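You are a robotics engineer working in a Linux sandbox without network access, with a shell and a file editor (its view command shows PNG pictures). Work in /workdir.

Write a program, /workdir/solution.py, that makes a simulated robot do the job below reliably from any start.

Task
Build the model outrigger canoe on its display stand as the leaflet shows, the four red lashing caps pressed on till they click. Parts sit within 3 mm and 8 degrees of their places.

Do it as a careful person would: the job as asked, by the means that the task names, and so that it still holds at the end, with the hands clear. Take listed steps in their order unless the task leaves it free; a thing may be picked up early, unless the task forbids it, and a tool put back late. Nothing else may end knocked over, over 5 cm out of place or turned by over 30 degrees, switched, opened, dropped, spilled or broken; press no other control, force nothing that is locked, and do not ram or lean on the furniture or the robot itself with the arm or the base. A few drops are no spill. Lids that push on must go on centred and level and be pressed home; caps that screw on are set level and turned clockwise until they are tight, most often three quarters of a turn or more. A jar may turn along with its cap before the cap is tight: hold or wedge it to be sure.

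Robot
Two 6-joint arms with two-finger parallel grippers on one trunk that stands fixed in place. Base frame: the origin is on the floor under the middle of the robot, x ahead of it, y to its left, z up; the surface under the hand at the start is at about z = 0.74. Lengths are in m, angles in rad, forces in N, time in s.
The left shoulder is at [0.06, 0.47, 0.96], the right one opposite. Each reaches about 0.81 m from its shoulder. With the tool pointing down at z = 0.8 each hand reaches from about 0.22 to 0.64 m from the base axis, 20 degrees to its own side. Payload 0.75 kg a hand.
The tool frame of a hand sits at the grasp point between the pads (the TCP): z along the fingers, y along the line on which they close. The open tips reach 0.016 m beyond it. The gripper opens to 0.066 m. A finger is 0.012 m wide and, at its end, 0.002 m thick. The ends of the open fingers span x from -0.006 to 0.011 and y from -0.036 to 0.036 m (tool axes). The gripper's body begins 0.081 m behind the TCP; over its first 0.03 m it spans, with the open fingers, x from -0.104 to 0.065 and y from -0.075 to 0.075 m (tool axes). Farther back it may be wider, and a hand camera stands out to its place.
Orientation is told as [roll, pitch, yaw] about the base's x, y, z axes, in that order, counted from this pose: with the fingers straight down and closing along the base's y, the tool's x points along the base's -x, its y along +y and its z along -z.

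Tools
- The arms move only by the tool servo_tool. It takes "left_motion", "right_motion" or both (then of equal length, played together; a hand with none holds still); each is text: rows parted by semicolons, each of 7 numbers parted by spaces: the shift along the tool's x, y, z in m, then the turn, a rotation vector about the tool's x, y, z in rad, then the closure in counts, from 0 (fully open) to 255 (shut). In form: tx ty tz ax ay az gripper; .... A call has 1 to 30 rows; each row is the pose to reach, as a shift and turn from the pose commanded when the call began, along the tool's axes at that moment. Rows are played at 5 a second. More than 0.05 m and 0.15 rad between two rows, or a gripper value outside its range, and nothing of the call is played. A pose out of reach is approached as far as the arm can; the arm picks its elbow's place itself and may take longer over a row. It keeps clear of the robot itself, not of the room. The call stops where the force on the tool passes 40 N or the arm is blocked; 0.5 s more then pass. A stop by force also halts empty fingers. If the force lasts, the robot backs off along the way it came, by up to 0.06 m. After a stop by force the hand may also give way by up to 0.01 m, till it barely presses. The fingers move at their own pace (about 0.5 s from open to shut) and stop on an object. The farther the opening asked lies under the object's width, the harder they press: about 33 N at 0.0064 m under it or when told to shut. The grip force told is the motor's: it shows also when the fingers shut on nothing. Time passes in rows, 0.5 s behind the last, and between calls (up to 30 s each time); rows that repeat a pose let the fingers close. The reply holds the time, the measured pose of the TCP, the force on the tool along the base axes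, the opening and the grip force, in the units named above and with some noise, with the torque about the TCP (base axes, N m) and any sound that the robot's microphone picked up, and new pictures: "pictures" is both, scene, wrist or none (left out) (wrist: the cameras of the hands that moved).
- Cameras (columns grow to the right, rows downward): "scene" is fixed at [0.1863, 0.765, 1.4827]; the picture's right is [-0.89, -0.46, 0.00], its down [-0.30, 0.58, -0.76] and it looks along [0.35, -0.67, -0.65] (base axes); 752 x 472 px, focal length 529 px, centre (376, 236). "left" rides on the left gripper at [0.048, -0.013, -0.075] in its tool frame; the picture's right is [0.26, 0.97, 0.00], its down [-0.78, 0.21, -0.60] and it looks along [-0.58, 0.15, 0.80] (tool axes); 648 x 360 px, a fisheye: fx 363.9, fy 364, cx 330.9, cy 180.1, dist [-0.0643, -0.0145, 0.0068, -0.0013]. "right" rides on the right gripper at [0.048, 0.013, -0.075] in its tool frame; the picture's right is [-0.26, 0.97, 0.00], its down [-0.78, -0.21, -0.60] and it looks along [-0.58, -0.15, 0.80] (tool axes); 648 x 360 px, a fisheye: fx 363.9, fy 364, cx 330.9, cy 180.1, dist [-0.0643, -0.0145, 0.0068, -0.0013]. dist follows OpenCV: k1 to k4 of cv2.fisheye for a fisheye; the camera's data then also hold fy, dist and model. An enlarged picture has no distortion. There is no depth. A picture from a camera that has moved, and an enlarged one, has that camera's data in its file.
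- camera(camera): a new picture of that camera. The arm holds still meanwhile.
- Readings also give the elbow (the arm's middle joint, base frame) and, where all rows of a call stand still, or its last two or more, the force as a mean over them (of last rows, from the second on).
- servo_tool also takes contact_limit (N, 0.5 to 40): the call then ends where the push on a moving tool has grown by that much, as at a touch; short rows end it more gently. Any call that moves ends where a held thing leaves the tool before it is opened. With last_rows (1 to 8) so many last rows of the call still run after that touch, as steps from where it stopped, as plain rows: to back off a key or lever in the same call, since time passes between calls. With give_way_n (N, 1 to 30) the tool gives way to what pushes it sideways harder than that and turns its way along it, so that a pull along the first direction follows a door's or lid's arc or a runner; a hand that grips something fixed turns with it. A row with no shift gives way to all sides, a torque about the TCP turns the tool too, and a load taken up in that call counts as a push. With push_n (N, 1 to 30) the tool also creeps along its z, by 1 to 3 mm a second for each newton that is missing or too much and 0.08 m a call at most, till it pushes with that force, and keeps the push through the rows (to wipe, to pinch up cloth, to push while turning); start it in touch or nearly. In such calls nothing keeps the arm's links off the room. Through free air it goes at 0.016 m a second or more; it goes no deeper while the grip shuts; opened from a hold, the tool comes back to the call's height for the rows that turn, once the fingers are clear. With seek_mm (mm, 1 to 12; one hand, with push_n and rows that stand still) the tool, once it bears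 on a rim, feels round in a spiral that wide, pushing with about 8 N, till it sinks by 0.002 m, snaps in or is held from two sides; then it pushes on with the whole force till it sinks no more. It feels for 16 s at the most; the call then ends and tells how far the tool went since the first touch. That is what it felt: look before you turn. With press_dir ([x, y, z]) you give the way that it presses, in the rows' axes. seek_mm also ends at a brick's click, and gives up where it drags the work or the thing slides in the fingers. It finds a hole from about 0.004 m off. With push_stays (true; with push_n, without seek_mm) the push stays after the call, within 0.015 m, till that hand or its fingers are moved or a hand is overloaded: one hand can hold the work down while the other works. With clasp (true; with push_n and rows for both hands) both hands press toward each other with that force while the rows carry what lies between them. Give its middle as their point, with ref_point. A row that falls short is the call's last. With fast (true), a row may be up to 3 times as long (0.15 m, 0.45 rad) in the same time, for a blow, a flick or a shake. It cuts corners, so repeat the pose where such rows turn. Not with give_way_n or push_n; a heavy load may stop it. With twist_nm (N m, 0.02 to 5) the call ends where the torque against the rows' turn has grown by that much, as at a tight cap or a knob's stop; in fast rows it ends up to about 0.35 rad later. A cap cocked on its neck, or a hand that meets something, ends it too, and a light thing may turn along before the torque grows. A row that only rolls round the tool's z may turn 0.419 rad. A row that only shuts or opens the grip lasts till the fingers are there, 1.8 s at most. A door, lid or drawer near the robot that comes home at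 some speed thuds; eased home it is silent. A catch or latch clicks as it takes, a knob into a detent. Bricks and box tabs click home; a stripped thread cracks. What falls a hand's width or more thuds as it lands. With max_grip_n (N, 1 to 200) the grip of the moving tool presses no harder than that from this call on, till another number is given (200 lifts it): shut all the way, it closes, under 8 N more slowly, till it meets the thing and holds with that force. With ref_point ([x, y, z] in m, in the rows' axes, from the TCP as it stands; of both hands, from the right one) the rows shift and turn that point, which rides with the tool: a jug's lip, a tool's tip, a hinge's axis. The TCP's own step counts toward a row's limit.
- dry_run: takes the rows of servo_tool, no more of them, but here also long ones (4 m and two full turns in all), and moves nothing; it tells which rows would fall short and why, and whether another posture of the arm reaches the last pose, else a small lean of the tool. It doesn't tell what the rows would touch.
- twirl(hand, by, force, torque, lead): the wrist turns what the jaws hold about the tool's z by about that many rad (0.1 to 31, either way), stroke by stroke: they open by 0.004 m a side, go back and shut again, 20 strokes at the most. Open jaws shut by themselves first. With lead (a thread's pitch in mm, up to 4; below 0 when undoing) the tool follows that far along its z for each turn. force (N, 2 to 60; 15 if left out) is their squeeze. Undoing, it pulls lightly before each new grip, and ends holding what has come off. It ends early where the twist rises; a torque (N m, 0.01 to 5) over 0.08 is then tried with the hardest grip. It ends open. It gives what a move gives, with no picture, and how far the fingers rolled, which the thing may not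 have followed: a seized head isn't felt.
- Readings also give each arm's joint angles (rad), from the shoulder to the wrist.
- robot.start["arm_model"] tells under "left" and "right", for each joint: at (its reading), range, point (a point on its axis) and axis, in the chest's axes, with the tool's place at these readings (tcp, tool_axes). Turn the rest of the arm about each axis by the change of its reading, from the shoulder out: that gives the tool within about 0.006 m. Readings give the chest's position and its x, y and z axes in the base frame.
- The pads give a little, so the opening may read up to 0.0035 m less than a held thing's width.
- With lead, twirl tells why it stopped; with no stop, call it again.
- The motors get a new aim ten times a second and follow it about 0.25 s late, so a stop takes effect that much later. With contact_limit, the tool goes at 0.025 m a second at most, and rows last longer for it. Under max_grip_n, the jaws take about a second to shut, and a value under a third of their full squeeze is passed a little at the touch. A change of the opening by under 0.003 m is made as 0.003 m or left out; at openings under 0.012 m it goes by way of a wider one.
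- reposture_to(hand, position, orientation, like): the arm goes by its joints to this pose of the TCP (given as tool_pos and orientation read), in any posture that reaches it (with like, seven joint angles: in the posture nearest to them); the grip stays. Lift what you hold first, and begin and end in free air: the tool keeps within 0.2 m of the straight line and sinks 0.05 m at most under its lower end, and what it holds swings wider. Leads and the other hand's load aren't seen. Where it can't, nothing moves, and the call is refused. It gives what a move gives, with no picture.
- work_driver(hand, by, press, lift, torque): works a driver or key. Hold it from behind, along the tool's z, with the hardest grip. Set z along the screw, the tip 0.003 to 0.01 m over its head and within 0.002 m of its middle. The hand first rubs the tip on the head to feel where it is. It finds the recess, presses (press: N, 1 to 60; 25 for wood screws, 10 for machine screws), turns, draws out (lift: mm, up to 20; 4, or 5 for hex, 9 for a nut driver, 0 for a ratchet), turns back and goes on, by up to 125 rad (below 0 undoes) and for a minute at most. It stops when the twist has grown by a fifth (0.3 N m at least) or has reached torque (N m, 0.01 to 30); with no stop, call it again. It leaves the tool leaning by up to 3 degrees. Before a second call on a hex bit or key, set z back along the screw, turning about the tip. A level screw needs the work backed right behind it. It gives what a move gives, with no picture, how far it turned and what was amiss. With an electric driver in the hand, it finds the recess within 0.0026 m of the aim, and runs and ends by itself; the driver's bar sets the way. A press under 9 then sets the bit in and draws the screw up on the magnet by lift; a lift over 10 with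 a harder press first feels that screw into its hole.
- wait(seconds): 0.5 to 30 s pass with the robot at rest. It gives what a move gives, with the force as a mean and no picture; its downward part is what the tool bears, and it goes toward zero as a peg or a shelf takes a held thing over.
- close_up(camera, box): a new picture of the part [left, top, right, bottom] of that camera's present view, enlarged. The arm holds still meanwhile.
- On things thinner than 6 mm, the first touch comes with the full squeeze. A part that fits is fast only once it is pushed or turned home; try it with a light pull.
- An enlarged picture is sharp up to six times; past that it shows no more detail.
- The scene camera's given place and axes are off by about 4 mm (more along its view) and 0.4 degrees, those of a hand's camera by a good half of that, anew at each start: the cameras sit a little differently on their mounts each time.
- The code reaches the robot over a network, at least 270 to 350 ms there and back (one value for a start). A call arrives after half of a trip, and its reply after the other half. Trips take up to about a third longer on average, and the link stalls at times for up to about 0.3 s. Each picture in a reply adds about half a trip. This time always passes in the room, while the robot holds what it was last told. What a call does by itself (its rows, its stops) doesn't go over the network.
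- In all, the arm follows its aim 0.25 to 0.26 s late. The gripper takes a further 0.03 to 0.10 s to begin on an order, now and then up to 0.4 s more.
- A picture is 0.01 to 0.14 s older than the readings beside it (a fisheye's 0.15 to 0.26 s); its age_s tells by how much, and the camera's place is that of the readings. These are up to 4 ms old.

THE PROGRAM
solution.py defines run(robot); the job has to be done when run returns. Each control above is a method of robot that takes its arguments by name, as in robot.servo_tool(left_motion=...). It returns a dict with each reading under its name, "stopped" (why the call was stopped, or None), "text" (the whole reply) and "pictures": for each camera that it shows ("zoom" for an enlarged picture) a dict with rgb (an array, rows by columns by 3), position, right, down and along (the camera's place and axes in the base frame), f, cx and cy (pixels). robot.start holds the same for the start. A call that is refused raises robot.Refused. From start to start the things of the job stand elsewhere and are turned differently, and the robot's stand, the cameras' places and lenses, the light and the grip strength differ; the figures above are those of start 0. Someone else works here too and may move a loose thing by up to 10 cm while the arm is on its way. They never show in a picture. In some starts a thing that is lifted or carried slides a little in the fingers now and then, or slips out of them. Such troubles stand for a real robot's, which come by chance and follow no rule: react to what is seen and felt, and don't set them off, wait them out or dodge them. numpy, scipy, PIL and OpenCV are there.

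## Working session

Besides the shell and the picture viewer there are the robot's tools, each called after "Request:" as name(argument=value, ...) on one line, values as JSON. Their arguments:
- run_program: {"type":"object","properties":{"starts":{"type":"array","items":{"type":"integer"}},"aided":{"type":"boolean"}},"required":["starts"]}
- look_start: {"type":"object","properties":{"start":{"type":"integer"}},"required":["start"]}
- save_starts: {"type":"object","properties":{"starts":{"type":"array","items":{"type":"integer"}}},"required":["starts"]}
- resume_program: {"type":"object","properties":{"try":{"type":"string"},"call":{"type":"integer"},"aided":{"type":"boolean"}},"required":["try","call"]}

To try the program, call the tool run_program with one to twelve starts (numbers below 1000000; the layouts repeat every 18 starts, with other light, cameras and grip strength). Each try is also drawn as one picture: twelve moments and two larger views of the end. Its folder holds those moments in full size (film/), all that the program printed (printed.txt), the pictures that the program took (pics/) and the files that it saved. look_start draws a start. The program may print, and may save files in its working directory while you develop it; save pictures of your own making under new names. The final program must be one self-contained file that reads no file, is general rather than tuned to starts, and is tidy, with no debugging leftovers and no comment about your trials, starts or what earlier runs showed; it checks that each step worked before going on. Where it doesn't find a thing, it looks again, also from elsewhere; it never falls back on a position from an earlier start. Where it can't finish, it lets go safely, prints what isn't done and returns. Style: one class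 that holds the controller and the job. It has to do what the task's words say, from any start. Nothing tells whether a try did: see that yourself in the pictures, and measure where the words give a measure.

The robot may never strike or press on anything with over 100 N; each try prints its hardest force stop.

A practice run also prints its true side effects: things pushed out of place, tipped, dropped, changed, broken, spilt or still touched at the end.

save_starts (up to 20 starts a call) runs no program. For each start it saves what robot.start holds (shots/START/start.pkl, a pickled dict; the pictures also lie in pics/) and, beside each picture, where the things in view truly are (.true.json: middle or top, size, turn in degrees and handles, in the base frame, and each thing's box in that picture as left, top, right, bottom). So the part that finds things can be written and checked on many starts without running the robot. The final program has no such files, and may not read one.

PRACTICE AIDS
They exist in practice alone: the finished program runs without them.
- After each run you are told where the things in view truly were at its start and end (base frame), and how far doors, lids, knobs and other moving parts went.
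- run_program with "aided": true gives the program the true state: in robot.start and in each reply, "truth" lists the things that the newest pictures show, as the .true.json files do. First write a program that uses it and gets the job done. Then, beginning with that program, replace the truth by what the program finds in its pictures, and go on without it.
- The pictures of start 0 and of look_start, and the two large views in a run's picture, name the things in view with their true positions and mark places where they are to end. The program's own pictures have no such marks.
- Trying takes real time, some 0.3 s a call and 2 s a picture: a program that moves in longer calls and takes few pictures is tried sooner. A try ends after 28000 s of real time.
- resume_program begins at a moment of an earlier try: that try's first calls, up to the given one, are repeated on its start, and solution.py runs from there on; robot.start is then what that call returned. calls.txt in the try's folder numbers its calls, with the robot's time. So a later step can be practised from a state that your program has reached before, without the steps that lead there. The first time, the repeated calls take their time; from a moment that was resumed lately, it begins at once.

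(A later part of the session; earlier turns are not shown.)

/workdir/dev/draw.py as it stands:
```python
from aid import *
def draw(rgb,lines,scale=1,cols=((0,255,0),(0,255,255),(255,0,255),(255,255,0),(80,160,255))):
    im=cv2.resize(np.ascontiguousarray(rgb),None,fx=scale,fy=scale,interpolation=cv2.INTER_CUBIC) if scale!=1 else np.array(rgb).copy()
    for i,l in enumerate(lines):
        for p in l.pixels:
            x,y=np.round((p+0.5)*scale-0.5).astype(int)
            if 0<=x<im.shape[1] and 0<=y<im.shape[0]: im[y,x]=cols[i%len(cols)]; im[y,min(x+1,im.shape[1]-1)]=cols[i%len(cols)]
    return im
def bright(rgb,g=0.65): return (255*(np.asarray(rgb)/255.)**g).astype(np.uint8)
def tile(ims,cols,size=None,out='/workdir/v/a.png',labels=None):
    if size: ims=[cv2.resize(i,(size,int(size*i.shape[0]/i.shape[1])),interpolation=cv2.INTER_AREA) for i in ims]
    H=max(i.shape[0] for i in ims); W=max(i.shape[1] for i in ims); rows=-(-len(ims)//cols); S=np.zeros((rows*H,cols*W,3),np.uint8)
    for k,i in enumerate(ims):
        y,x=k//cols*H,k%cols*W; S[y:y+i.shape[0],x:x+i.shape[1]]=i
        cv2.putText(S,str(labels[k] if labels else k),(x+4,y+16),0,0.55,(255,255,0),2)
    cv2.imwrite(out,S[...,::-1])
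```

```bash
cd /workdir; cat src/seek.py src/fit.py
```

```text
from hands import *

WORK_AREA = np.array([[0.21, -0.66], [0.76, 0.66]])
CELLS = np.array([(x, y, TABLE + 0.008) for x in np.arange(0.27, 0.73, 0.025) for y in np.arange(-0.575, 0.58, 0.025)])
LOOKOUTS = ((0.31, 0.07, -0.15), (0.44, 0.2, -0.5), (0.48, 0.46, -0.15), (0.3, 0.36, -0.15))


class Seek(Hands):
    # -------------------------------------------------------------- finding things

    def overview(self, hand):
        """A wide picture of what the hand's camera sees in front of the fingers; it also tells the table's colour."""
        camera = self.arms[hand].camera
        view = self.expose(self.photograph(camera, apply(self.pose(camera), unit(np.array([0, -0.25, 1]))), 0.57))
        pixels = np.argwhere(view.free[::8, ::8])[:, ::-1] * 8
        spots = self.rays_to(view, pixels, TABLE)[:, :2]
        x, y = pixels[((spots > WORK_AREA[0] + 0.1) & (spots < WORK_AREA[1] - 0.08)).all(1)].T
        if len(x) > 100:
            camera.table = view.table = np.median(view.image[y, x], 0)
        return view

    def rays_to(self, view, pixels, heights):
        """Where the rays through these pixels come down to these heights."""
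        eye = self.pose(view.camera)
        rays = np.c_[(pixels - view.centre) / view.f, np.ones(len(pixels))] @ eye[:3, :3].T
        return eye[:3, 3] + rays * ((heights - eye[2, 3]) / np.minimum(rays[:, 2], -1e-3))[:, None]

    def on_table(self, view, name, rests, count=6000):
        """The poses in which the view may show a part that lies in one of these ways, and their likeness."""
        form, pixels, points = KINDS[name].form, [], []
        for tone in np.unique(form.tones[form.tones > 0]):
            found = np.argwhere((tone_maps(view)[tone] > 0.8) & view.free)[:, ::-1]
            spots = self.rays_to(view, found, TABLE)[:, :2]
            found, number = found[((spots > WORK_AREA[0]) & (spots < WORK_AREA[1])).all(1)], int(count * np.mean(form.tones == tone))
            if len(found) > 30:
                pixels += list(self.random.choice(found, number))
                points += list(self.random.choice(form.skin[form.tones == tone], number))
        if len(pixels) < count / 8:
            return []
        turning, count = len(KINDS[name].turns) <= 2 or len(rests) > 1, len(pixels)
        poses = np.array(rests)[self.random.integers(len(rests), size=count)]
        poses[:, :3] = Rotation.from_rotvec(self.random.uniform(0, 2 * np.pi * turning, (count, 1)) * Z).as_matrix() @ poses[:, :3]
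        points = np.einsum("nij,nj->ni", poses[:, :3, :3], points) + poses[:, :3, 3]
        ground = self.ground(self.rays_to(view, np.array(pixels), TABLE + 0.015 + points[:, 2]) - points)
        poses[:, :3, 3] += self.rays_to(view, np.array(pixels), ground + points[:, 2]) - points
        step = 0.22 * form.radius / MM + 2
        poses, _ = best_poses([view], form, poses, [step, step, 0], [0, 0, 0.35 * turning], form.centre)
        return list(zip(*best_poses([view], form, poses, [3, 3, 5], [0.05, 0.05, 0.03], form.centre, 12)))

    def in_rack(self, view, name):
        """The same for a part that stands in its rack."""
        rack, apart, height, lean = SLOTS[name]
        if not self.the(rack).found:
            return []
        poses = np.array([self.pose(self.the(rack)) @ placed(x, 0, height) @ turn @ frame(rotation(Y * lean))
                          for x in (-apart, apart) for turn in KINDS[rack].turns[:2 // len(KINDS[name].turns)]])
        self.expose(view, [thing for thing in self.things if thing.kind.endswith("rack")])
        return list(zip(*best_poses([view], KINDS[name].form, poses, 2.5, 0.05, 0 * Z)))

    def confirm(self, camera, thing, T, racked):
        """Checks in an enlarged picture that the thing is at T (camera frame), and enters it there if so."""
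        view = self.photograph(camera, apply(self.pose(camera) @ T, thing.form.corners))
        before, results = self.remember(), [(0.58, self.remember())]
        for settled in (True, False)[:1 + (thing.fallen or thing.kind in ("platform", "prow"))]:
            self.put(thing, camera, T)
            middle = self.middle(thing)
            self.loosen(thing, [1, 1, 7], [0.06, 0.06, 0.03], frame(swing(Z, unit(middle - self.pose(camera)[:3, 3])), middle))
            self.attach(thing, None)
            if settled and racked:
                rack, apart, height, _ = SLOTS[thing.kind]
                slots = [apply(self.pose(self.the(rack)), np.array([x, 0, height]) * MM) for x in (-apart, apart)]
                self.assume(thing, frame(thing.T[:3, :3], min(slots, key=lambda slot: norm(slot - thing.T[:3, 3]))), 1.5, 1, self.the(rack))
            elif settled:
                self.assume(thing, self.resting(thing), [99, 99, 0.4], [0.004, 0.004, 9])
            results.append((np.nan_to_num(self.align(view, [thing])[0]) - 0.03 * (not settled), self.remember()))
            self.restore(before)
        self.restore(max(results, key=lambda result: result[0])[1])
        self.note("confirm", thing.kind, [round(r[0], 2) for r in results[1:]], thing.found and (self.middle(thing) * 1e3).round())
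        return thing.found

    def scan(self, hand):
        """Looks from where the hand is: forgets the loose things that aren't at their places, and finds those that are missing."""
        view = self.overview(hand)
        known = [thing for thing in self.things if thing.found and thing.parent is None and inside(view, apply(view.back, self.middle(thing)))]
        self.note("known", self.match(view, known[:5]))
        for thing in known:
            if KINDS[thing.kind].grasps and thing.step is None:
                beneath = [other for other in known if other is thing or not KINDS[other.kind].grasps]
                like = best_poses([self.expose(view, beneath)], thing.form, self.pose(thing)[None], 1.5, 0.02, thing.form.centre, 1)[1][0]
                thing.found = like[2] < 0.7 or merit(like) > 0.5
                if merit(like) < 0.6 and like[2] >= 0.7: self.note("  weak", thing.kind, like)
        cells = apply(view.back, CELLS)
        x, y = np.clip(project(view, cells), 0, view.size - 1).astype(int).T
        room = cv2.distanceTransform(self.expose(view).free.astype(np.uint8), cv2.DIST_L2, 3)[y, x] * cells[:, 2] / view.f
        self.searched += (np.clip(room / 0.025, 0, 1) * np.minimum(0.3 / norm(cells, axis=1), 1)) ** 2
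        for name in dict.fromkeys(thing.kind for thing in self.things if not thing.found):
            spec, missing = KINDS[name], [thing for thing in self.things if thing.kind == name and not thing.found]
            fallen = any(thing.fallen for thing in missing)
            options = [(T, like, True) for T, like in self.in_rack(view, name)] if name in SLOTS else []
            if fallen or name == "prow" or name not in SLOTS:
                self.expose(view, [thing for thing in self.things if thing.kind in TOPS and (fallen or name in ("prow", "platform"))])
                options += [(T, like, False) for T, like in self.on_table(view, name, spec.rests if fallen or name == "prow" else spec.rests[:1])]
            options, tried = [(view.back @ T, like, racked) for T, like, racked in options], []
            for T, like, racked in sorted(options, key=lambda option: -merit(option[1])):
                middle = apply(T, spec.form.centre)
                if missing and merit(like) > 0.6 and like[1] > 0.5 and like[2] > 0.7 and all(
                        norm(np.cross(middle, ray)) > 0.009 + 0.2 * spec.form.radius for ray in tried):
                    tried.append(unit(middle))
                    self.note("  try", name, like)
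                    if self.confirm(view.camera, missing[0], T, racked):
                        missing.pop(0)

    def search(self, wanted, near=None, views=20):
        """Looks from place to place, first near a point and where it has looked least, till the wanted things are found."""
        interest = 0.03 + (0 if near is None else np.exp(-0.5 * (norm((CELLS - near)[:, :2], axis=1) / 0.08) ** 2))
        around = norm(CELLS[:, None] - CELLS, axis=2) < 0.07
        for _ in range(views):
            if all(thing.found for thing in wanted):
                return
            weights = interest * 0.1**self.searched * np.clip(cKDTree(self.cloud()[:, :2]).query(CELLS[:, :2])[0] / 0.02, 0.3, 1)
            patch = np.nonzero(around[np.argmax(around @ weights)])[0]
            points = CELLS[patch[np.argsort(-weights[patch])[:8]]]
            self.searched[patch] += 0.4
            nearer = HANDS[int(points[:, 1].mean() < 0)]
            hand = OTHER[nearer] if self.arms[nearer].load else nearer
            if not self.arms[OTHER[hand]].load:
                self.retire(OTHER[hand])
            if self.peer(hand, points, (0.28, 0.42), across=[X * 0.6, Y * 0.6]):
                self.note("search", (points.mean(0) * 1e3).round())
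                self.scan(hand)

    def calibrate(self):
        """Learns the errors of each arm from views of the large parts and of its fingers."""
        large = [thing for thing in self.things[:3] if thing.found]
        points = np.array([self.middle(thing) + Z * 0.03 for thing in large])
        for hand, arm in self.arms.items():
            ray = 0 * X
            for opening in (WIDEST, 0.03, 0.01):
                if self.peer(hand, points, (0.24, 0.33), across=[ray], opening=opening):
                    ray, fingers = unit(points.mean(0) - self.pose(arm.camera)[:3, 3]), self.fingers(arm)
                    self.note("cal", self.look(arm.camera, large),
                    self.look(arm.camera, fingers, [apply(self.pose(finger), PAD) for finger in fingers], 0.02))
            self.retire(hand)

    def survey(self):
        self.searched = np.zeros(len(CELLS))
        for name in KIT:
            self.add(name)
        for hand in HANDS:
            self.anchor(hand, self.solve(hand, frame(DOWN, [*self.tool(hand)[:2, 3], 1.08])))
        for hand in HANDS:
            self.retire(hand)
        for hand in HANDS:
            for x, y, yaw in LOOKOUTS:
                self.travel(hand, frame(rotation(Z * yaw * SIDE[hand]) @ DOWN, [x, y * SIDE[hand], 1.07]))
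                self.scan(hand)
            self.retire(hand)
        self.search(self.things[:3])
        self.calibrate()
        self.search([thing for thing in self.things if thing.kind != "rail"])
        corners = self.cloud()[:, :2]
        self.table = corners[:, 0].min(), 0.68, corners[:, 1].min(), corners[:, 1].max()
from seek import *

SUBSETS = [list(joints) for count in range(6) for joints in itertools.combinations((0, 2, 3, 4, 5), count)]


class Fit(Seek):
    # -------------------------------------------------------------- fitting a part

    def rel(self, step):
        d = untwist(inverse(self.goal(step)) @ self.pose(step.thing))
        return np.r_[d[:3] * 1e3, np.degrees(d[3:])].round(1)

    def misses(self, step):
        """How far each of a part's joints is from being home."""
        return apply(inverse(self.goal(step)) @ self.pose(step.thing), step.points) - step.points

    def height(self, step):
        return self.misses(step)[:, 2].max()

    def above(self, step, height):
        """The tool's pose that has the held part this high over its place."""
        return self.goal(step) @ frame(p=Z * height) @ inverse(step.thing.T)

    def watch(self, step, hand, across=()):
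        """Brings the other hand's camera to see the joints from another side; gives the way it then looks."""
        other, T = OTHER[hand], self.above(step, 0)
        points = np.concatenate([apply(shifted(self.goal(step), Z * (step.depth + z)), step.points) for z in (0.003, 0.01)])
        busy = np.concatenate([self.arm_cloud(hand, self.solve(hand, shifted(T, Z * z)), 0.03, self.load(hand)) for z in (0, 0.05)])
        own = unit(points.mean(0) - (T @ self.arms[hand].camera.T)[:3, 3])
        self.peer(other, points, (0.2, 0.36), busy=busy, across=[own, *across], without=[step.thing])
        return unit(points.mean(0) - self.pose(self.arms[other].camera)[:3, 3])

    def inspect(self, step, hand):
        """Fits a part and those that hold it to both hands' pictures; gives the scores, a row for each picture."""
        things = [step.thing, *{id(host): host.thing for host in step.hosts}.values()]
        points = np.concatenate([apply(self.pose(step.thing), step.points), apply(shifted(self.goal(step), Z * step.depth), step.points)])
        scores = np.array([self.look(self.arms[side].camera, things, points, 0.035) for side in (hand, OTHER[hand])])
        self.note("  insp", *scores.round(2), "rel", self.rel(step))
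        return scores

    def make_sure(self, step, hand):
        """Inspects a part, and looks for it around its last pose if the pictures don't bear that out."""
        scores = self.inspect(step, hand)
        if (scores[:, 0] < FAIR).any() and self.regain(step.thing, [arm.camera for arm in self.arms.values()]):
            scores = self.inspect(step, hand)
        return scores

    def stir(self, step, shift, turn):
        """Allows for the stand and the parts that hold this one having been nudged."""
        for host in step.hosts:
            self.loosen(host.thing, [shift, shift, 0.3 * shift], [0.3 * turn, 0.3 * turn, turn])

    def hover_turn(self, step, hand):
        """Chooses which way round a symmetric part goes in."""
        thing, points, width = step.thing, self.cloud(), self.arms[hand].grasp.width
        turns = KINDS[thing.kind].turns
        tools = self.goal(step) @ turns @ inverse(thing.T)
        costs = self.awkwardness(hand, tools, width, step.depth + 0.02) + [min(9, self.tightness(hand, T, width, points)) for T in tools]
        if costs.min() >= 9 and self.clearance(hand, self.solve(hand, tools[costs.argmin()]), points, width + 4 * MM) < 0 or np.isinf(costs.min()):
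            self.set_aside(hand)
            raise Setback("the %s can't go in as it is held" % thing.kind)
        self.rename(thing, inverse(turns[costs.argmin()]))

    def present(self, step, hand):
        """Brings the held part over its place, with both cameras on it."""
        rays = []
        for _ in range(4):
            self.hover_turn(step, hand)
            self.carry(hand, shifted(self.goal(step), Z * (step.depth + 0.02)))
            rays.append(0.6 * self.watch(step, hand, rays))
            self.loosen_grip(hand)
            self.stir(step, 0.4, 0.002)
            scores = self.make_sure(step, hand)
            if (scores[:, 1:] < POOR).all():
                self.lose(self.the("stand"), "the stand is not where it was")
            if scores[1, 0] > FAIR and not (scores < POOR).any() and angle(self.tool(hand), self.above(step, 0)) < 0.15:
                return
        if not (scores[:, 0] > FAIR).any():
            self.set_aside(hand)
            raise Setback("the %s can't be made out in the hand" % step.kind)

    def to_go(self, step, hand, height):
        """The twist (at the joints, base axes) that takes the held part to this height, and its change per joint."""
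        W, T, point = self.tool(hand), self.above(step, height), apply(step.thing.T, step.points.mean(0))
        miss = np.r_[apply(T, point) - apply(W, point), untwist(T @ inverse(W))[3:]]
        return miss, adjoint(shifted(W, -apply(W, point))) @ jacobian(hand, self.joints(hand))

    def trim(self, step, hand):
        """Turns as few joints as will do, till a dip by the shoulder alone would lead the part into its joints."""
        spin = 0.5 * MM / max(norm(step.points[0] - step.points[-1]) / 2, 0.02)
        weights = 1 / np.array([0.5 * MM, 0.5 * MM, 1, 0.015, 0.015, spin])
        for _ in range(7):
            miss, J = self.to_go(step, hand, step.depth - 0.5 * MM)
            dip = J[:, 1] / J[2, 1]
            miss, J = (miss - dip * miss[2]) * weights, (J - np.outer(dip, J[2])) * weights[:, None]
            ways = np.zeros((len(SUBSETS), 6))
            for way, joints in zip(ways[1:], SUBSETS[1:]):
                way[joints] = np.linalg.lstsq(J[:, joints], miss, rcond=None)[0]
            costs = ((miss - ways @ J.T) ** 2).sum(1) + 0.35 * (ways != 0) @ ((J * JITTER) ** 2).sum(0) + ((ways / 0.06) ** 2).sum(1)
            if norm(miss) < 1.1 or costs.argmin() == 0:
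                break
            self.inch(hand, ways[costs.argmin()])
            if self.height(step) < step.depth + 1.2 * MM:
                self.slide(hand, self.above(step, step.depth + 0.005), 0.05)
        self.note("  trimmed", _, miss.round(1), round((self.height(step) - step.depth) * 1e3, 1))

    def dip(self, step, hand, height):
        arm, q, (miss, J) = self.arms[hand], self.joints(hand), self.to_go(step, hand, height)
        way = np.eye(6)[1] * miss[2] / J[2, 1]
        self.send(hand, [tool_at(hand, q + way - self.lag(arm, q, np.sign(way)))])

    def wiggle(self, step, hand, height, radius):
        T, centre = self.above(step, height), apply(self.pose(step.thing), step.points.mean(0))
        sway = 8 * radius * (len(step.points) > 1)
        path = [frame(rotation(Z * sway * math.sin(2.3 * a)), centre + radius * np.array([math.cos(a), math.sin(a), 0])) @ shifted(T, -centre)
                for a in np.arange(9) * np.pi / 4]
        self.play(hand, [self.solve(hand, W) for W in (*path, T)], 0.05, learn=False)

    def lower(self, step, hand, radii):
        """Lowers the held part into its joints, circling with these radii where it sticks; tells whether it got home."""
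        aim = step.depth - 3.5 * MM
        self.dip(step, hand, aim)
        while True:
            height = self.height(step)
            self.note("  down", round(aim * 1e3, 1), self.rel(step), self.reading[hand + "_contact_force"])
            if height < 1.1 * MM:
                return True
            if height - aim > 2.8 * MM:
                for radius in radii if height > step.depth - 3 * MM else (1, 1.8, 2.6):
                    self.wiggle(step, hand, height - 3 * MM, radius * MM)
                    self.note("  wiggle", radius, self.rel(step), self.reading[hand + "_contact_force"])
                    if self.height(step) < max(height - 1.7 * MM, 1.1 * MM):
                        break
                else:
                    return self.height(step) < 2 * MM
                aim = self.height(step)
            if aim < -2.9 * MM:
                return height < 2 * MM
            aim = max(aim - 4 * MM, -3 * MM)
            self.slide(hand, self.above(step, aim), 0.03, learn=False)

    def insert(self, step, hand):
        """Fits the held part, lifting it and aiming anew as long as it doesn't go in."""
        lever = norm(self.arms[hand].grasp.point - step.points.mean(0))
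        for attempt in range(4):
            for height in (0.009, 0.0045):
                self.slide(hand, self.above(step, step.depth + height), 0.05)
            if (self.make_sure(step, hand)[:, 0] < POOR).any():
                break
            self.trim(step, hand)
            home = self.lower(step, hand, () if lever > 0.035 and attempt < 2 else (1, 1.8, 2.6)[:attempt + 1])
            self.loosen_grip(hand)
            self.stir(step, 0.4, 0.002)
            scores = self.make_sure(step, hand)
            if self.height(step) > 1.6 * MM and (home or self.height(step) < step.depth - 3 * MM):
                home = self.lower(step, hand, ())
            if home or self.height(step) < 1.6 * MM:
                return
            self.slide(hand, shifted(self.tool(hand), Z * (step.depth + 0.014 - self.height(step))), 0.05, learn=False)
            self.loosen_grip(hand)
            self.stir(step, 0.6, 0.003)
            self.make_sure(step, hand)
        self.slide(hand, shifted(self.tool(hand), Z * 0.02))
        raise Setback("the %s did not go in" % step.kind)

    def in_place(self, step):
        goal, W = self.goal(step), self.pose(step.thing)
        turns = KINDS[step.kind].turns
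        turned = min(angle(goal @ turn, W) for turn in turns) if len(turns) <= 2 else math.acos(min(1, goal[:3, 2] @ W[:3, 2]))
        return norm(self.misses(step), axis=1).max() < 2.4 * MM and turned < 0.11

    def let_go(self, step, hand):
        """Leaves the part in its place, and checks that it stays there."""
        self.release(hand, self.the("stand"))
        self.stir(step, 0.4, 0.002)
        if not (self.make_sure(step, hand)[:, 0] > FAIR).any():
            self.lose(step.thing, "the %s has left its place" % step.kind, fallen=True)

    def face(self, thing, views):
        """Finds which way the tiki looks, from up to so many sides."""
        yaws, scores, rays = np.radians(np.arange(0, 360, 3)), 0, []
        marks = Record(**{**vars(thing.form), "edges": thing.form.edges[~thing.form.edges[:, 3].any(1)]})
        for i in range(views):
            middle = self.middle(thing)
            hand = HANDS[int(middle[1] < 0) ^ (i % 2 and abs(middle[1]) < 0.2)]
            self.retire(OTHER[hand])
            if not self.peer(hand, middle + np.outer([-0.01, 0.015], Z), (0.13, 0.26), across=[0.8 * Z], unlike=rays, without=[thing]):
                continue
            camera = self.arms[hand].camera
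            rays.append(unit((middle - self.pose(camera)[:3, 3]) * [1, 1, 0]))
            view = self.photograph(camera, apply(self.pose(thing), thing.form.corners))
            self.match(view, [thing])
            T, covers = inverse(self.pose(camera)) @ self.pose(thing), [cover[1:] for cover in self.covers(view) if cover[0] is not thing]
            lines = [outline(view, marks, T @ placed(yaw=yaw), covers, 400) for yaw in yaws]
            gain = view.f * MM / T[2, 3]
            scores = scores + np.array([(closeness(view, line.pixels, line.normals, 1.5 + 0.4 * gain) - 0.35).sum() * 4 / gain for line in lines])
            self.note("  face", hand, rays[-1], round(scores.max()), scores.argmax() * 3, round(np.roll(scores, -scores.argmax())[8:-8].max()))
            if scores.max() > 20 + max(0, np.roll(scores, -scores.argmax())[8:-8].max()):
                self.rename(thing, placed(yaw=yaws[scores.argmax()]))
                self.loosen(thing, 0.2, [0.003, 0.003, 0.04])
                self.match(view, [thing])
                return True
        return False

    def poke_poses(self, hand, point, points):
        """Poses in which the shut fingertips rest on a point from above, the best first, each with its cost."""
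        turns = self.random.uniform([-np.pi, -0.8, -0.5], [np.pi, 0.8, 0.5], (400, 3)) * np.c_[np.ones(400), self.random.random((400, 2)) ** 2]
        tools = np.array([frame(rotation(Z * yaw) @ rotation([roll, lean, 0]) @ DOWN, point) for yaw, lean, roll in turns])
        tools = np.array([T @ frame(p=np.array([-3.5 + np.clip(T[2, 0] * 15, -3, 3), 0, -16]) * MM) for T in tools])
        costs = self.awkwardness(hand, tools, 0)
        for i in np.argsort(costs)[:np.isfinite(costs).sum()]:
            if self.clearance(hand, self.solve(hand, shifted(tools[i], Z * 0.012)), points, 0) > 8 * MM:
                yield costs[i], tools[i]

    def lean_on(self, hand, q, force):
        """Pushes straight down from the posture q, by aiming each joint beyond it as its share of the force demands."""
        J = jacobian(hand, q + self.arms[hand].offset)
        push = -force * self.frames(hand, q)[-1][2, :3]
        aim = q + J.T @ np.r_[push, np.cross(PAD + Z * 0.005, push)] / STIFFNESS - self.lag(self.arms[hand], q, np.eye(6)[1])
        self.send(hand, [between(self.arms[hand].aim, tool_at(hand, aim), share) for share in (0.5, 1, 1)])

    def press(self, steps):
        """Presses home the two caps on the hull or on the float, with both hands so that it can't tip."""
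        caps = dict(zip(HANDS, sorted(steps, key=lambda step: -self.middle(step.thing)[1])))
        tops = {hand: apply(self.pose(step.thing), Z * 0.016) for hand, step in caps.items()}
        points, pairs = self.cloud(), []
        for cost, T in itertools.islice(self.poke_poses("left", tops["left"], points), 25):
            busy = np.concatenate([self.arm_cloud("left", self.solve("left", shifted(T, Z * z)), 0.03) for z in (-0.01, 0.03)])
            for more, W in itertools.islice(self.poke_poses("right", tops["right"], points), 25):
                if self.clearance("right", self.solve("right", W), busy, 0.02) > 0.025:
                    pairs.append((cost + more, {"left": T, "right": W}))
                    break
            if len(pairs) > 3:
                break
        if not pairs:
            raise Setback("no room to press the caps")
        poses = min(pairs, key=lambda pair: pair[0])[1]
        self.make_room("left", [poses["left"], shifted(poses["left"], Z * 0.03)])
        touch = {}
        for hand, step in caps.items():
            T = inverse(self.pose(step.thing)) @ poses[hand]
            self.travel(hand, shifted(poses[hand], Z * 0.025), 0)
            self.note(self.look(self.arms[hand].camera, [step.thing, step.hosts[0].thing, *self.fingers(self.arms[hand])], self.middle(step.thing), 0.04))
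            touch[hand] = self.pose(step.thing) @ T
            self.settle(hand, shifted(touch[hand], Z * 0.006), PAD, [1.2, 1.2, 2])
        for hand in HANDS:
            self.slide(hand, touch[hand], 0.03, learn=False)
        touch, forces = {hand: self.joints(hand) for hand in HANDS}, dict.fromkeys(HANDS, 0)
        try:
            for force, (hand, step) in itertools.product(range(5, 44, 4), caps.items()):
                if not all(step.clicked for step in steps) and (not step.clicked or forces[hand] < 0.5 * force):
                    forces[hand] = force
                    try:
                        self.lean_on(hand, touch[hand], force)
                    finally:
                        if "snap" in self.reading.get("heard", ""):
                            (caps[OTHER[hand]] if step.clicked else step).clicked = True
                    off = (self.tool(hand) - self.frames(hand, touch[hand])[-1])[:3, 3]
                    self.note("  press", hand, force, (off * 1e3).round(1), self.reading[hand + "_contact_force"])
                    if norm(off) > 6 * MM:
                        break
        except Setback as setback:
            self.note(setback)
        for share in (0.4, 0):
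            for hand in sorted(HANDS, key=forces.get, reverse=True):
                self.lean_on(hand, touch[hand], share * forces[hand])
        for hand in HANDS:
            self.slide(hand, shifted(self.frames(hand, touch[hand])[-1], Z * 0.03))
        if not all(step.clicked for step in steps):
            raise Setback("a cap has not clicked")
```

```bash
cd /workdir; cat src/geo.py; grep -n "def float_shape" -A16 src/shapes.py; grep -n "def stand_shape" -A16 src/shapes.py; grep -n "^def " src/sight.py src/forms.py; cat dev/exp6.py dev/t20.py
```

```text
import itertools
import math
from types import SimpleNamespace as Record

import cv2
import numpy as np
from scipy.spatial import ConvexHull, cKDTree
from scipy.spatial.transform import Rotation

# ------------------------------------------------------------------ geometry

MM = 1e-3
X, Y, Z = np.eye(3)
DOWN = np.diag([-1.0, 1.0, -1.0])
TABLE = 0.74
norm = np.linalg.norm


def unit(v):
    return v / np.maximum(norm(v, axis=-1, keepdims=True), 1e-12)


def rotation(vector):
    return cv2.Rodrigues(np.asarray(vector, float))[0]


def swing(a, b):
    """The least rotation that turns the direction a into b."""
    axis = np.cross(a, b)
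    return rotation(unit(axis if norm(axis) > 1e-9 else np.cross(a, X if abs(a[0]) < 0.9 else Y)) * math.atan2(norm(axis), a @ b))


def frame(R=np.eye(3), p=(0, 0, 0)):
    T = np.eye(4)
    T[:3, :3], T[:3, 3] = R, p
    return T


def placed(x=0, y=0, z=0, yaw=0):
    """A frame at a place given in mm, turned about the vertical."""
    return frame(rotation(Z * yaw), np.array([x, y, z]) * MM)


def inverse(T):
    return frame(T[:3, :3].T, -T[:3, :3].T @ T[:3, 3])


def apply(T, points):
    return points @ T[:3, :3].T + T[:3, 3]


def shifted(T, shift):
    T = T.copy()
    T[..., :3, 3] += shift
    return T


def twist(d):
    """The frame for six numbers: a shift and a rotation vector."""
    return frame(rotation(d[3:]), d[:3])


def untwist(T):
    return np.concatenate([T[:3, 3], Rotation.from_matrix(T[:3, :3]).as_rotvec()])


def adjoint(T):
    """Carries a twist from the frame T into its parent frame."""
    (x, y, z), A = T[:3, 3], np.zeros((6, 6))
    A[:3, :3] = A[3:, 3:] = T[:3, :3]
    A[:3, 3:] = np.array([[0, -z, y], [z, 0, -x], [-y, x, 0]]) @ T[:3, :3]
    return A


def between(A, B, share):
    d = untwist(inverse(A) @ B)
    return A @ twist(d * share)


def angle(A, B):
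    """The angle by which the frames A and B are turned against each other."""
    return math.acos(min(1, max(-1, ((A[:3, :3] * B[:3, :3]).sum() - 1) / 2)))


def heading(T):
    return math.atan2(T[1, 0], T[0, 0])


def spread(shift, turn):
    """The covariance of a twist from its standard deviations (mm, rad)."""
    return np.diag(np.r_[np.broadcast_to(shift, 3) * MM, np.broadcast_to(turn, 3)] ** 2)


# ------------------------------------------------------------------ the arms

HANDS = ("left", "right")
OTHER = {"left": "right", "right": "left"}
SIDE = {"left": 1, "right": -1}
SHOULDER = {hand: np.array([0.06, 0.47 * SIDE[hand], 0.96]) for hand in HANDS}
UPPER_ARM, FOREARM, HAND = np.array([0.06, 0, 0.3]), 0.3, 0.2
JOINT_RANGE = np.array([[-2.0, -1.7, 0.35, -2.9, 0.22, -2.98], [2.0, 1.19, 3.0, 2.9, 2.16, 2.98]])


def links(hand, q):
    """The frames of the six joints, and last that of the tool."""
    s = -SIDE[hand]
    steps = ((Z * s, SHOULDER[hand]), (Y, 0 * Z), (Y, UPPER_ARM), (Z * s, Z * FOREARM), (Y, 0 * Z), (Z * s, 0 * Z))
    frames = [np.eye(4)]
    for (axis, offset), turn in zip(steps, q):
        frames.append(frames[-1] @ frame(rotation(axis * turn), offset))
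    return np.array(frames[1:] + [frames[-1] @ frame(p=Z * HAND)])


def tool_at(hand, q):
    return links(hand, q)[-1]


def jacobian(hand, q):
    """The tool's twist, in its own frame, per turn of each joint."""
    *joints, tool = links(hand, q)
    back, s = inverse(tool), -SIDE[hand]
    return np.array([adjoint(back @ T)[:, k] * sign for T, k, sign in zip(joints, (5, 4, 4, 5, 4, 5), (s, 1, 1, s, 1, s))]).T


def joints_for(hand, T):
    """The joint angles, elbow up, that put the tool at T (one pose or many) or stretch the arm toward it."""
    x, y, z = np.moveaxis(T[..., :3, 3] - T[..., :3, 2] * HAND - SHOULDER[hand], -1, 0)
    upper, out, s = norm(UPPER_ARM), np.hypot(x, y), -SIDE[hand]
    far = np.minimum(np.hypot(out, z) + 1e-9, upper + FOREARM - 1e-6)
    yaw, slope = np.arctan2(y, x), np.arctan2(out, z)
    lift = slope - np.arccos(np.minimum((upper**2 + far**2 - FOREARM**2) / (2 * upper * far), 1)) - math.atan2(UPPER_ARM[0], UPPER_ARM[2])
    pitch = slope + np.arccos(np.maximum((FOREARM**2 + far**2 - upper**2) / (2 * FOREARM * far), -1))
    rx, ry, rz = np.moveaxis(T[..., :3, :3], (-2, -1), (0, 1))
    rx, ry = np.cos(yaw) * rx + np.sin(yaw) * ry, np.cos(yaw) * ry - np.sin(yaw) * rx
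    rx, rz = np.cos(pitch) * rx - np.sin(pitch) * rz, np.sin(pitch) * rx + np.cos(pitch) * rz
    bend = np.arccos(np.clip(rz[2], -1, 1))
    return np.stack([s * yaw, lift, pitch - lift, s * np.arctan2(ry[2], rx[2]), bend, s * np.arctan2(rz[1], -rz[0])], -1)


def leeway(q):
    """How far the nearest joint is from the end of its usable range."""
    return np.minimum(q - JOINT_RANGE[0], JOINT_RANGE[1] - q).min(-1)
29:def float_shape():
30-    deck, post, top = 17.0, 5.7, 38.7
31-    stations = [(90, 10.5, 0), (115, 9.9, 0), (135, 6.8, 4.9), (150, 2.5, 11.2)]
32-    pieces = [boat(stations, [(0.66, 0), (0.91, 0.19), (1, 0.79), (0.66, 1)], deck, "pale")]
33-    for x in (-85, 85):
34-        pieces += [lathe(x, 0, [(post, deck), (post, top)], "dark"), peg(x, 3.0, top, 59, "pale")]
35-    return shape(*pieces)
36-
37-
38-def seat_shape():
39-    half, length, key, step, top = 7.0, 26.0, 14.1, 9.2, 21.5
40-    return shape(box(-half, half, -length, length, step, top, "pale"), box(-half, half, -key, key, 0, step, "pale"))
41-
42-
43-def boom_shape():
44-    half, length, edge, top, hole = 7.1, 74.9, 8.8, 9.5, 3.3
45-    return shape(box(-half, half, -length, length, 0, edge, "orange"), peg(0, 2.8, top, 19, "pale"), *[mark(circle(0, y, top, hole)) for y in (-58, 58)])
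4:def stand_shape():
5-    board, thick = 12, 3.8
6-    pieces = [box(-150, 150, -175 / 2, 175 / 2, 0, board, "blue")]
7-    for s in (-1, 1):
8-        for x, y, outer, low, high, bed, top in ((60, 55.0, 28.2, 20.5, 23.6, 24.8, 34.0), (50, -61.0, 18.5, 10.1, 17.4, 24.8, 34.9)):
9-            x0, x1 = s * x - thick, s * x + thick
10-            pieces.append(box(x0, x1, y - outer, y + outer, board, bed, "dark"))
11-            pieces += [loft([oblong(x0, x1, y + k * low, y + k * outer, bed), oblong(x0, x1, y + k * high, y + k * outer, top)], "dark") for k in (-1, 1)]
12-        x, y, radius, top = s * 128.3, -5.3, 9.3, 30.3
13-        pieces += [lathe(x, y, [(radius, board), (radius, top)]), mark(circle(x, y, top, 4.0))]
14-    return shape(*pieces)
15-
16-
17-def hull_shape():
18-    deck, beam, well, notch = 39.4, 23.4, (68.7, 14.3), 7.2
19-    stations = [(70, beam, 0), (110, 21.8, 0), (140, 19.4, 1.1), (165, 16.2, 4.8), (185, 13.0, 14.7), (205, 7.3, 25.5)]
20-    pieces = [boat(stations, [(0.64, 0), (0.89, 0.29), (1, 1)], deck, "rust"), mark(oblong(-well[0], well[0], -well[1], well[1], deck))]
src/sight.py:9:def camera_frame(picture):
src/sight.py:14:def make_view(picture):
src/sight.py:23:def project(view, points):
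src/sight.py:27:def inside(view, points):
src/sight.py:32:def hidden(form, T, points, grow):
src/sight.py:51:def unhidden(points, keep, covers):
src/sight.py:58:def thinned(items, count):
src/sight.py:62:def outline(view, form, T, covers=(), count=300):
src/sight.py:88:def emphasis(normals):
src/sight.py:94:def pixel_motion(view, points):
src/sight.py:102:def edge_distances(view):
src/sight.py:116:def closeness(view, pixels, normals, tolerance):
src/sight.py:125:def hunt(view, pixels, normals, motion, covariance, budget=8000):
src/sight.py:155:def crossings(view, pixels, normals, reach):
src/sight.py:168:def nearest_crossing(offsets, strengths, expected, width):
src/sight.py:181:def tone_maps(view):
src/sight.py:190:def open_pixels(view, covers):
src/sight.py:202:def template(form, bearing):
src/sight.py:222:def likeness(views, form, poses, tolerance):
src/sight.py:239:def merit(likes):
src/sight.py:244:def best_poses(views, form, poses, shift, turn, pivot, count=20, axes=np.eye(3)):
src/forms.py:21:def loft(rings, tone=None, lumps=None):
src/forms.py:34:def oblong(x0, x1, y0, y1, z):
src/forms.py:38:def circle(x, y, z, radius, count=24):
src/forms.py:43:def box(x0, x1, y0, y1, z0, z1, tone=None):
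src/forms.py:47:def lathe(x, y, profile, tone=None):
src/forms.py:51:def peg(x, radius, foot, top, tone=None):
src/forms.py:55:def slab(outline, half, tone=None, lumps=None):
src/forms.py:59:def tube(path, radius, tone=None):
src/forms.py:66:def boat(stations, section, deck, tone):
src/forms.py:73:def mark(points, normal=Z, closed=True):
src/forms.py:81:def dots(centres, radius, half):
src/forms.py:86:def painted(points, profile):
src/forms.py:94:def largest_faces(hull):
src/forms.py:100:def shape(*pieces, cuts=()):
from devkit import *
from job import *
import traceback
class Exp(Dev,Job):
    def note(b,*a): b.say(*a)
    def overview(b,hand):
        v=super().overview(hand); cv2.imwrite('o/w%04d.jpg'%b.robot.n,bright(v.rgb)[...,::-1],[1,88]); return v
    def survey(b):
        super().survey(); pickle.dump([(t.kind,b.pose(t),t.found) for t in b.things],open('layout.pkl','wb')); b.say('MISSING',[t.kind for t in b.things if not t.found])
def run(robot):
    if robot.start['t']<1: b=Exp(Tap(robot)); b.begin(); go=b.build
    else: b=resume(Exp,robot,*open('/workdir/dev/resume.txt').read().split()); go=b.carry_on
    try: go()
    except Exception as e: b.say(traceback.format_exc()); print('FAILED',repr(e))
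"""offline: the whole job with perfect sight and no physics"""
import os; os.chdir('/tmp')
from mock import *
from top import *
from job import *
import traceback
class Dry(Job):
    verbose=False
    def note(b,*a):
        if not isinstance(a[0],str): return
        if b.verbose: print(*a)
        elif a[0] in('SETBACK','park') or str(a[0]).startswith('plan') and a[-1]: b.out.append(' '.join(map(str,a if not str(a[0]).startswith('plan') else (b.now,a[0][5:],a[-1]))))
        if a[0]=='-----': b.now=a[2]
    def snap(b,n): pass
    def look(b,camera,things,*a,**k): return np.full(len(things),0.8)
    def face(b,*a): return True
    def search(b,*a,**k): pass
    def lean_on(b,*a): b.reading['heard']='snap'
    def grip(b,hand,o,**k):
        super().grip(hand,o,**k)
    def pick(b,th,hand,g,a=0): b.robot.width[hand]=g.width; a and b.out.append("askew %s %.1f"%(th.kind,a)); super().pick(th,hand,g,a)
    def open_and_leave(b,hand): b.robot.width[hand]=0; super().open_and_leave(hand)
    def lag(b,arm,q,way): return 0*q
    def survey(b):
        L=found(b.k); b.searched=np.zeros(len(CELLS))
        for n in KIT:
            t=b.add(n); i=next((i for i,(m,W) in enumerate(L) if m==n),None)
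            if i is not None: b.put(t,None,L.pop(i)[1])
        b.table=(b.cloud()[:,0].min(),0.68,-0.55,0.55)
        for t in b.things:
            if not t.found and t.kind in('cap','seat'):
                s,c=b.free_spots(t,b.cloud()); ok=(s[:,1,3]<-0.22)&(s[:,2,2]>0.99); b.put(t,None,s[ok][0])
        for h in HANDS: b.anchor(h,b.solve(h,REST[h]))
class M(Mock):
    def servo_tool(s,**kw):
        r=super().servo_tool(**kw)
        for h in HANDS: r[h+'_grip_width']=s.r[h+'_grip_width']=max(s.r[h+'_grip_width'],s.width[h])
        return r
ims=[]
for k in map(int,sys.argv[1].split(',')):
    m=M(k); m.width=dict.fromkeys(HANDS,0); b=Dry(m); b.k=k; b.out=[]; b.verbose=len(sys.argv)>2; t0=time.time()
    try: b.build()
    except Setback as e: pass
    except Exception: traceback.print_exc()
    W=b.pose(b.the('stand')); print(k,'%.0fs'%(time.time()-t0),'sim %.0f'%m.r['t'],(W[:2,3]*1e3).round(),round(np.degrees(heading(W))),'undone',sum(not s.done for s in b.steps),'|'.join(dict.fromkeys(b.out)),flush=True)
```

```bash
cd /workdir; cat dev/f1.py; cat dev/devkit.py; cat dev/top.py | head -60; cat dev/mock.py
```

```text
from aid import *
import glob
def Gw(hand,q):
    J=np.array([(links(hand,q+1e-5*np.eye(6)[i])[4][:3,3]-links(hand,q)[4][:3,3])/1e-5 for i in range(3)]); return J
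for f in sorted(glob.glob('/workdir/runs/%s*/moves.pkl'%sys.argv[1])):
    fh=open(f,'rb'); rows=[]
    while True:
        try: m=pickle.load(fh)
        except EOFError: break
        q=m['q']; rows.append((m['hand'],q,Gw(m['hand'],q)@m['F'],q-m['aims'][-1],norm(m['F']),m['n']))
    for h in HANDS:
        R=[r for r in rows if r[0]==h]; tau=np.array([r[2] for r in R]); e=np.array([r[3] for r in R])
        print(f[14:25],h,len(R),np.percentile(tau,[3,97],axis=0).T.round(1).tolist(),'corr',[round(np.corrcoef(tau[:,i],e[:,i])[0,1],2) for i in range(3)],'min q3 %.2f'%min(r[1][2] for r in R))
    if 'start12' in f:
        for r in rows[-10:]: print(r[5],r[1],r[2],r[3]*1e3,r[4])
"""development wrappers: logging, overlays, snapshots"""
from draw import *
import os,copy
class Dev:
    tag=''; keep=False
    def begin(s): s.views=[]; s.t0=time.time(); os.makedirs('o',exist_ok=True)
    def say(s,*a): print('[%d %.0fs]'%(s.robot.n,s.reading['t']),*a,file=open('log.txt','a'))
    def align(s,view,things,*a,**k):
        sc=super().align(view,things,*a,**k); n=s.robot.n
        im=draw(bright(view.rgb),s.outlines(view,things,700)); cv2.putText(im,'%d %s %s'%(n,view.camera.name,' '.join('%s%.2f'%((t.kind or 'f')[:3],x) for t,x in zip(things,sc))),(5,im.shape[0]-8),0,0.7,(255,255,0),2)
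        cv2.imwrite('o/%04d.jpg'%n,im[...,::-1],[1,88])
        if s.keep:
            arm=view.camera.parent
            pickle.dump(dict(pic=s.robot.last['pictures']['zoom'],Tc=s.pose(view.camera),cam=view.camera.name,mount=view.camera.T,w={h:s.opening(h) for h in HANDS},tools={h:s.tool(h) for h in HANDS},q={h:s.joints(h) for h in HANDS},
                things=[(t.kind,s.pose(t),getattr(t.parent,'hand',None)) for t in s.things if t.found],tag=s.tag),open('o/%04d.pkl'%n,'wb'))
        return sc
    def send(s,hand,aims,**k):
        q0=s.joints(hand); a0=joints_for(hand,s.arms[hand].aim)
        try: super().send(hand,aims,**k)
        finally: pickle.dump(dict(n=s.robot.n,hand=hand,q0=q0,a0=a0,aims=[joints_for(hand,a) for a in aims[-3:]],count=len(aims),q=s.joints(hand),F=s.reading[hand+'_contact_force'],T=s.reading[hand+'_ft_torque']),open('moves.pkl','ab'))
    def snap(s,name):
        d={k:v for k,v in vars(s).items() if k not in('robot','views')}; d['reading']={k:v for k,v in s.reading.items() if k!='pictures'}
        forms={id(v.form):k for k,v in KINDS.items()}
        class P(pickle.Pickler):
            def persistent_id(p,o): return forms.get(id(o))
        P(open('snap_%s_%d.pkl'%(name,s.robot.n),'wb')).dump(d)
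    def unsnap(s,path):
        class U(pickle.Unpickler):
            def persistent_load(p,k): return KINDS[k].form
        vars(s).update(U(open(path,'rb')).load()); s.robot.n=int(path.split('_')[-1][:-4]); s.begin()
def sheet(run,ids,cols=4,size=480,out='/workdir/v/a.png'):
    import glob
    d=glob.glob('/workdir/runs/%s*'%run)[0]; fs=sorted(glob.glob(d+'/o/*.jpg'))
    fs=[f for f in fs if (ids[0]<=int(f[-8:-4])<=ids[1] if isinstance(ids,tuple) else int(f[-8:-4]) in ids)]
    tile([cv2.imread(f)[...,::-1] for f in fs],cols,size,out,['']*len(fs))
def resume(cls,robot,run,name):
    import glob
    b=cls.__new__(cls); b.robot=Tap(robot); b.unsnap(glob.glob('/workdir/runs/%s*/snap_%s_*.pkl'%(run,name))[-1]); return b
if __name__=='__main__': sheet(sys.argv[1],eval(sys.argv[2]),*map(int,sys.argv[3:]))
"""top view of believed things"""
from draw import *
COL={'stand':(60,150,220),'hull':(170,60,50),'float':(220,200,140),'cap':(255,0,0),'platform':(200,190,60),'boom':(220,130,40)}
def top(things,extra=(),k=0.36):
    im=np.full((int(640*k),int(1320*k),3),70,np.uint8); px=lambda P:np.c_[(660-P[:,1]*1e3)*k,(800-P[:,0]*1e3)*k].astype(np.int32)
    for x in range(200,800,100): cv2.line(im,(0,int((800-x)*k)),(9999,int((800-x)*k)),(90,90,90))
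    cv2.line(im,(int(660*k),0),(int(660*k),999),(90,90,90))
    for name,W in things:
        for l in KINDS[name].form.lumps: cv2.fillConvexPoly(im,cv2.convexHull(px(apply(W,l))),COL.get(name,(150,150,150) if name in TOPS else (255,255,255)))
    for W in extra: cv2.polylines(im,[px(apply(W,np.array([[0,0,0],*oblong(-150,150,-87,87,0),[-150,-87,0]])*MM))],False,(0,255,0),1)
    return im
def found(k):
    import glob
    fs=sorted(glob.glob('/workdir/runs/*_start%d/layout.pkl'%k)); L=layout(k,lambda n:KINDS[n].form)
    if not fs: return L
    F=[(n,W) for n,W,f in pickle.load(open(fs[-1],'rb')) if f]
    return F+[(n,W) for n,W in L if n in('prow','drum') and not any(m==n for m,_ in F)]
if __name__=='__main__': tile([top(found(k)) for k in range(18)],3)
from aid import *
from PIL import Image
class Mock:
    """kinematics only"""
    class Refused(Exception): pass
    def __init__(s,k):
        s.start=pickle.load(open(f'/workdir/shots/{k%18}/start.pkl','rb')); s.r={k:v for k,v in s.start.items() if k!='pictures'}; s.r['stopped']=None
        s.aim={h:frame(DOWN,s.start[h+'_tool_pos']) for h in HANDS}
    def set(s,h,T):
        s.aim[h]=T; s.r[h+'_tool_pos']=T[:3,3].tolist(); s.r[h+'_orientation']=Rotation.from_matrix(T[:3,:3]@DOWN).as_euler('xyz').tolist(); return dict(s.r)
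    def reposture_to(s,hand,position,orientation): return s.set(hand,frame(Rotation.from_euler('xyz',orientation).as_matrix()@DOWN,position))
    def servo_tool(s,**kw):
        for h in HANDS:
            if h+'_motion' in kw:
                rows=np.array([[float(x) for x in r.split()] for r in kw[h+'_motion'].split(';')]); assert len(rows)<=30; P=[np.eye(4)]+[twist(r[:6]) for r in rows]
                for a,b in zip(P,P[1:]): assert norm((a-b)[:3,3])<=0.05 and angle(a,b)<=0.15
                s.r[h+'_grip_width']=float(np.interp(rows[-1,6],CLOSURES[1][::-1],CLOSURES[0][::-1])); s.r['t']+=0.2*len(rows)+0.8; s.set(h,s.aim[h]@P[-1])
        return dict(s.r)
    def close_up(s,camera,box):
        assert 0<=box[0]<box[2]<=648 and 0<=box[1]<box[3]<=360,box
        return dict(pictures=dict(zoom=dict(rgb=np.zeros((648,648,3),np.uint8),f=500,cx=324,cy=324)))
```

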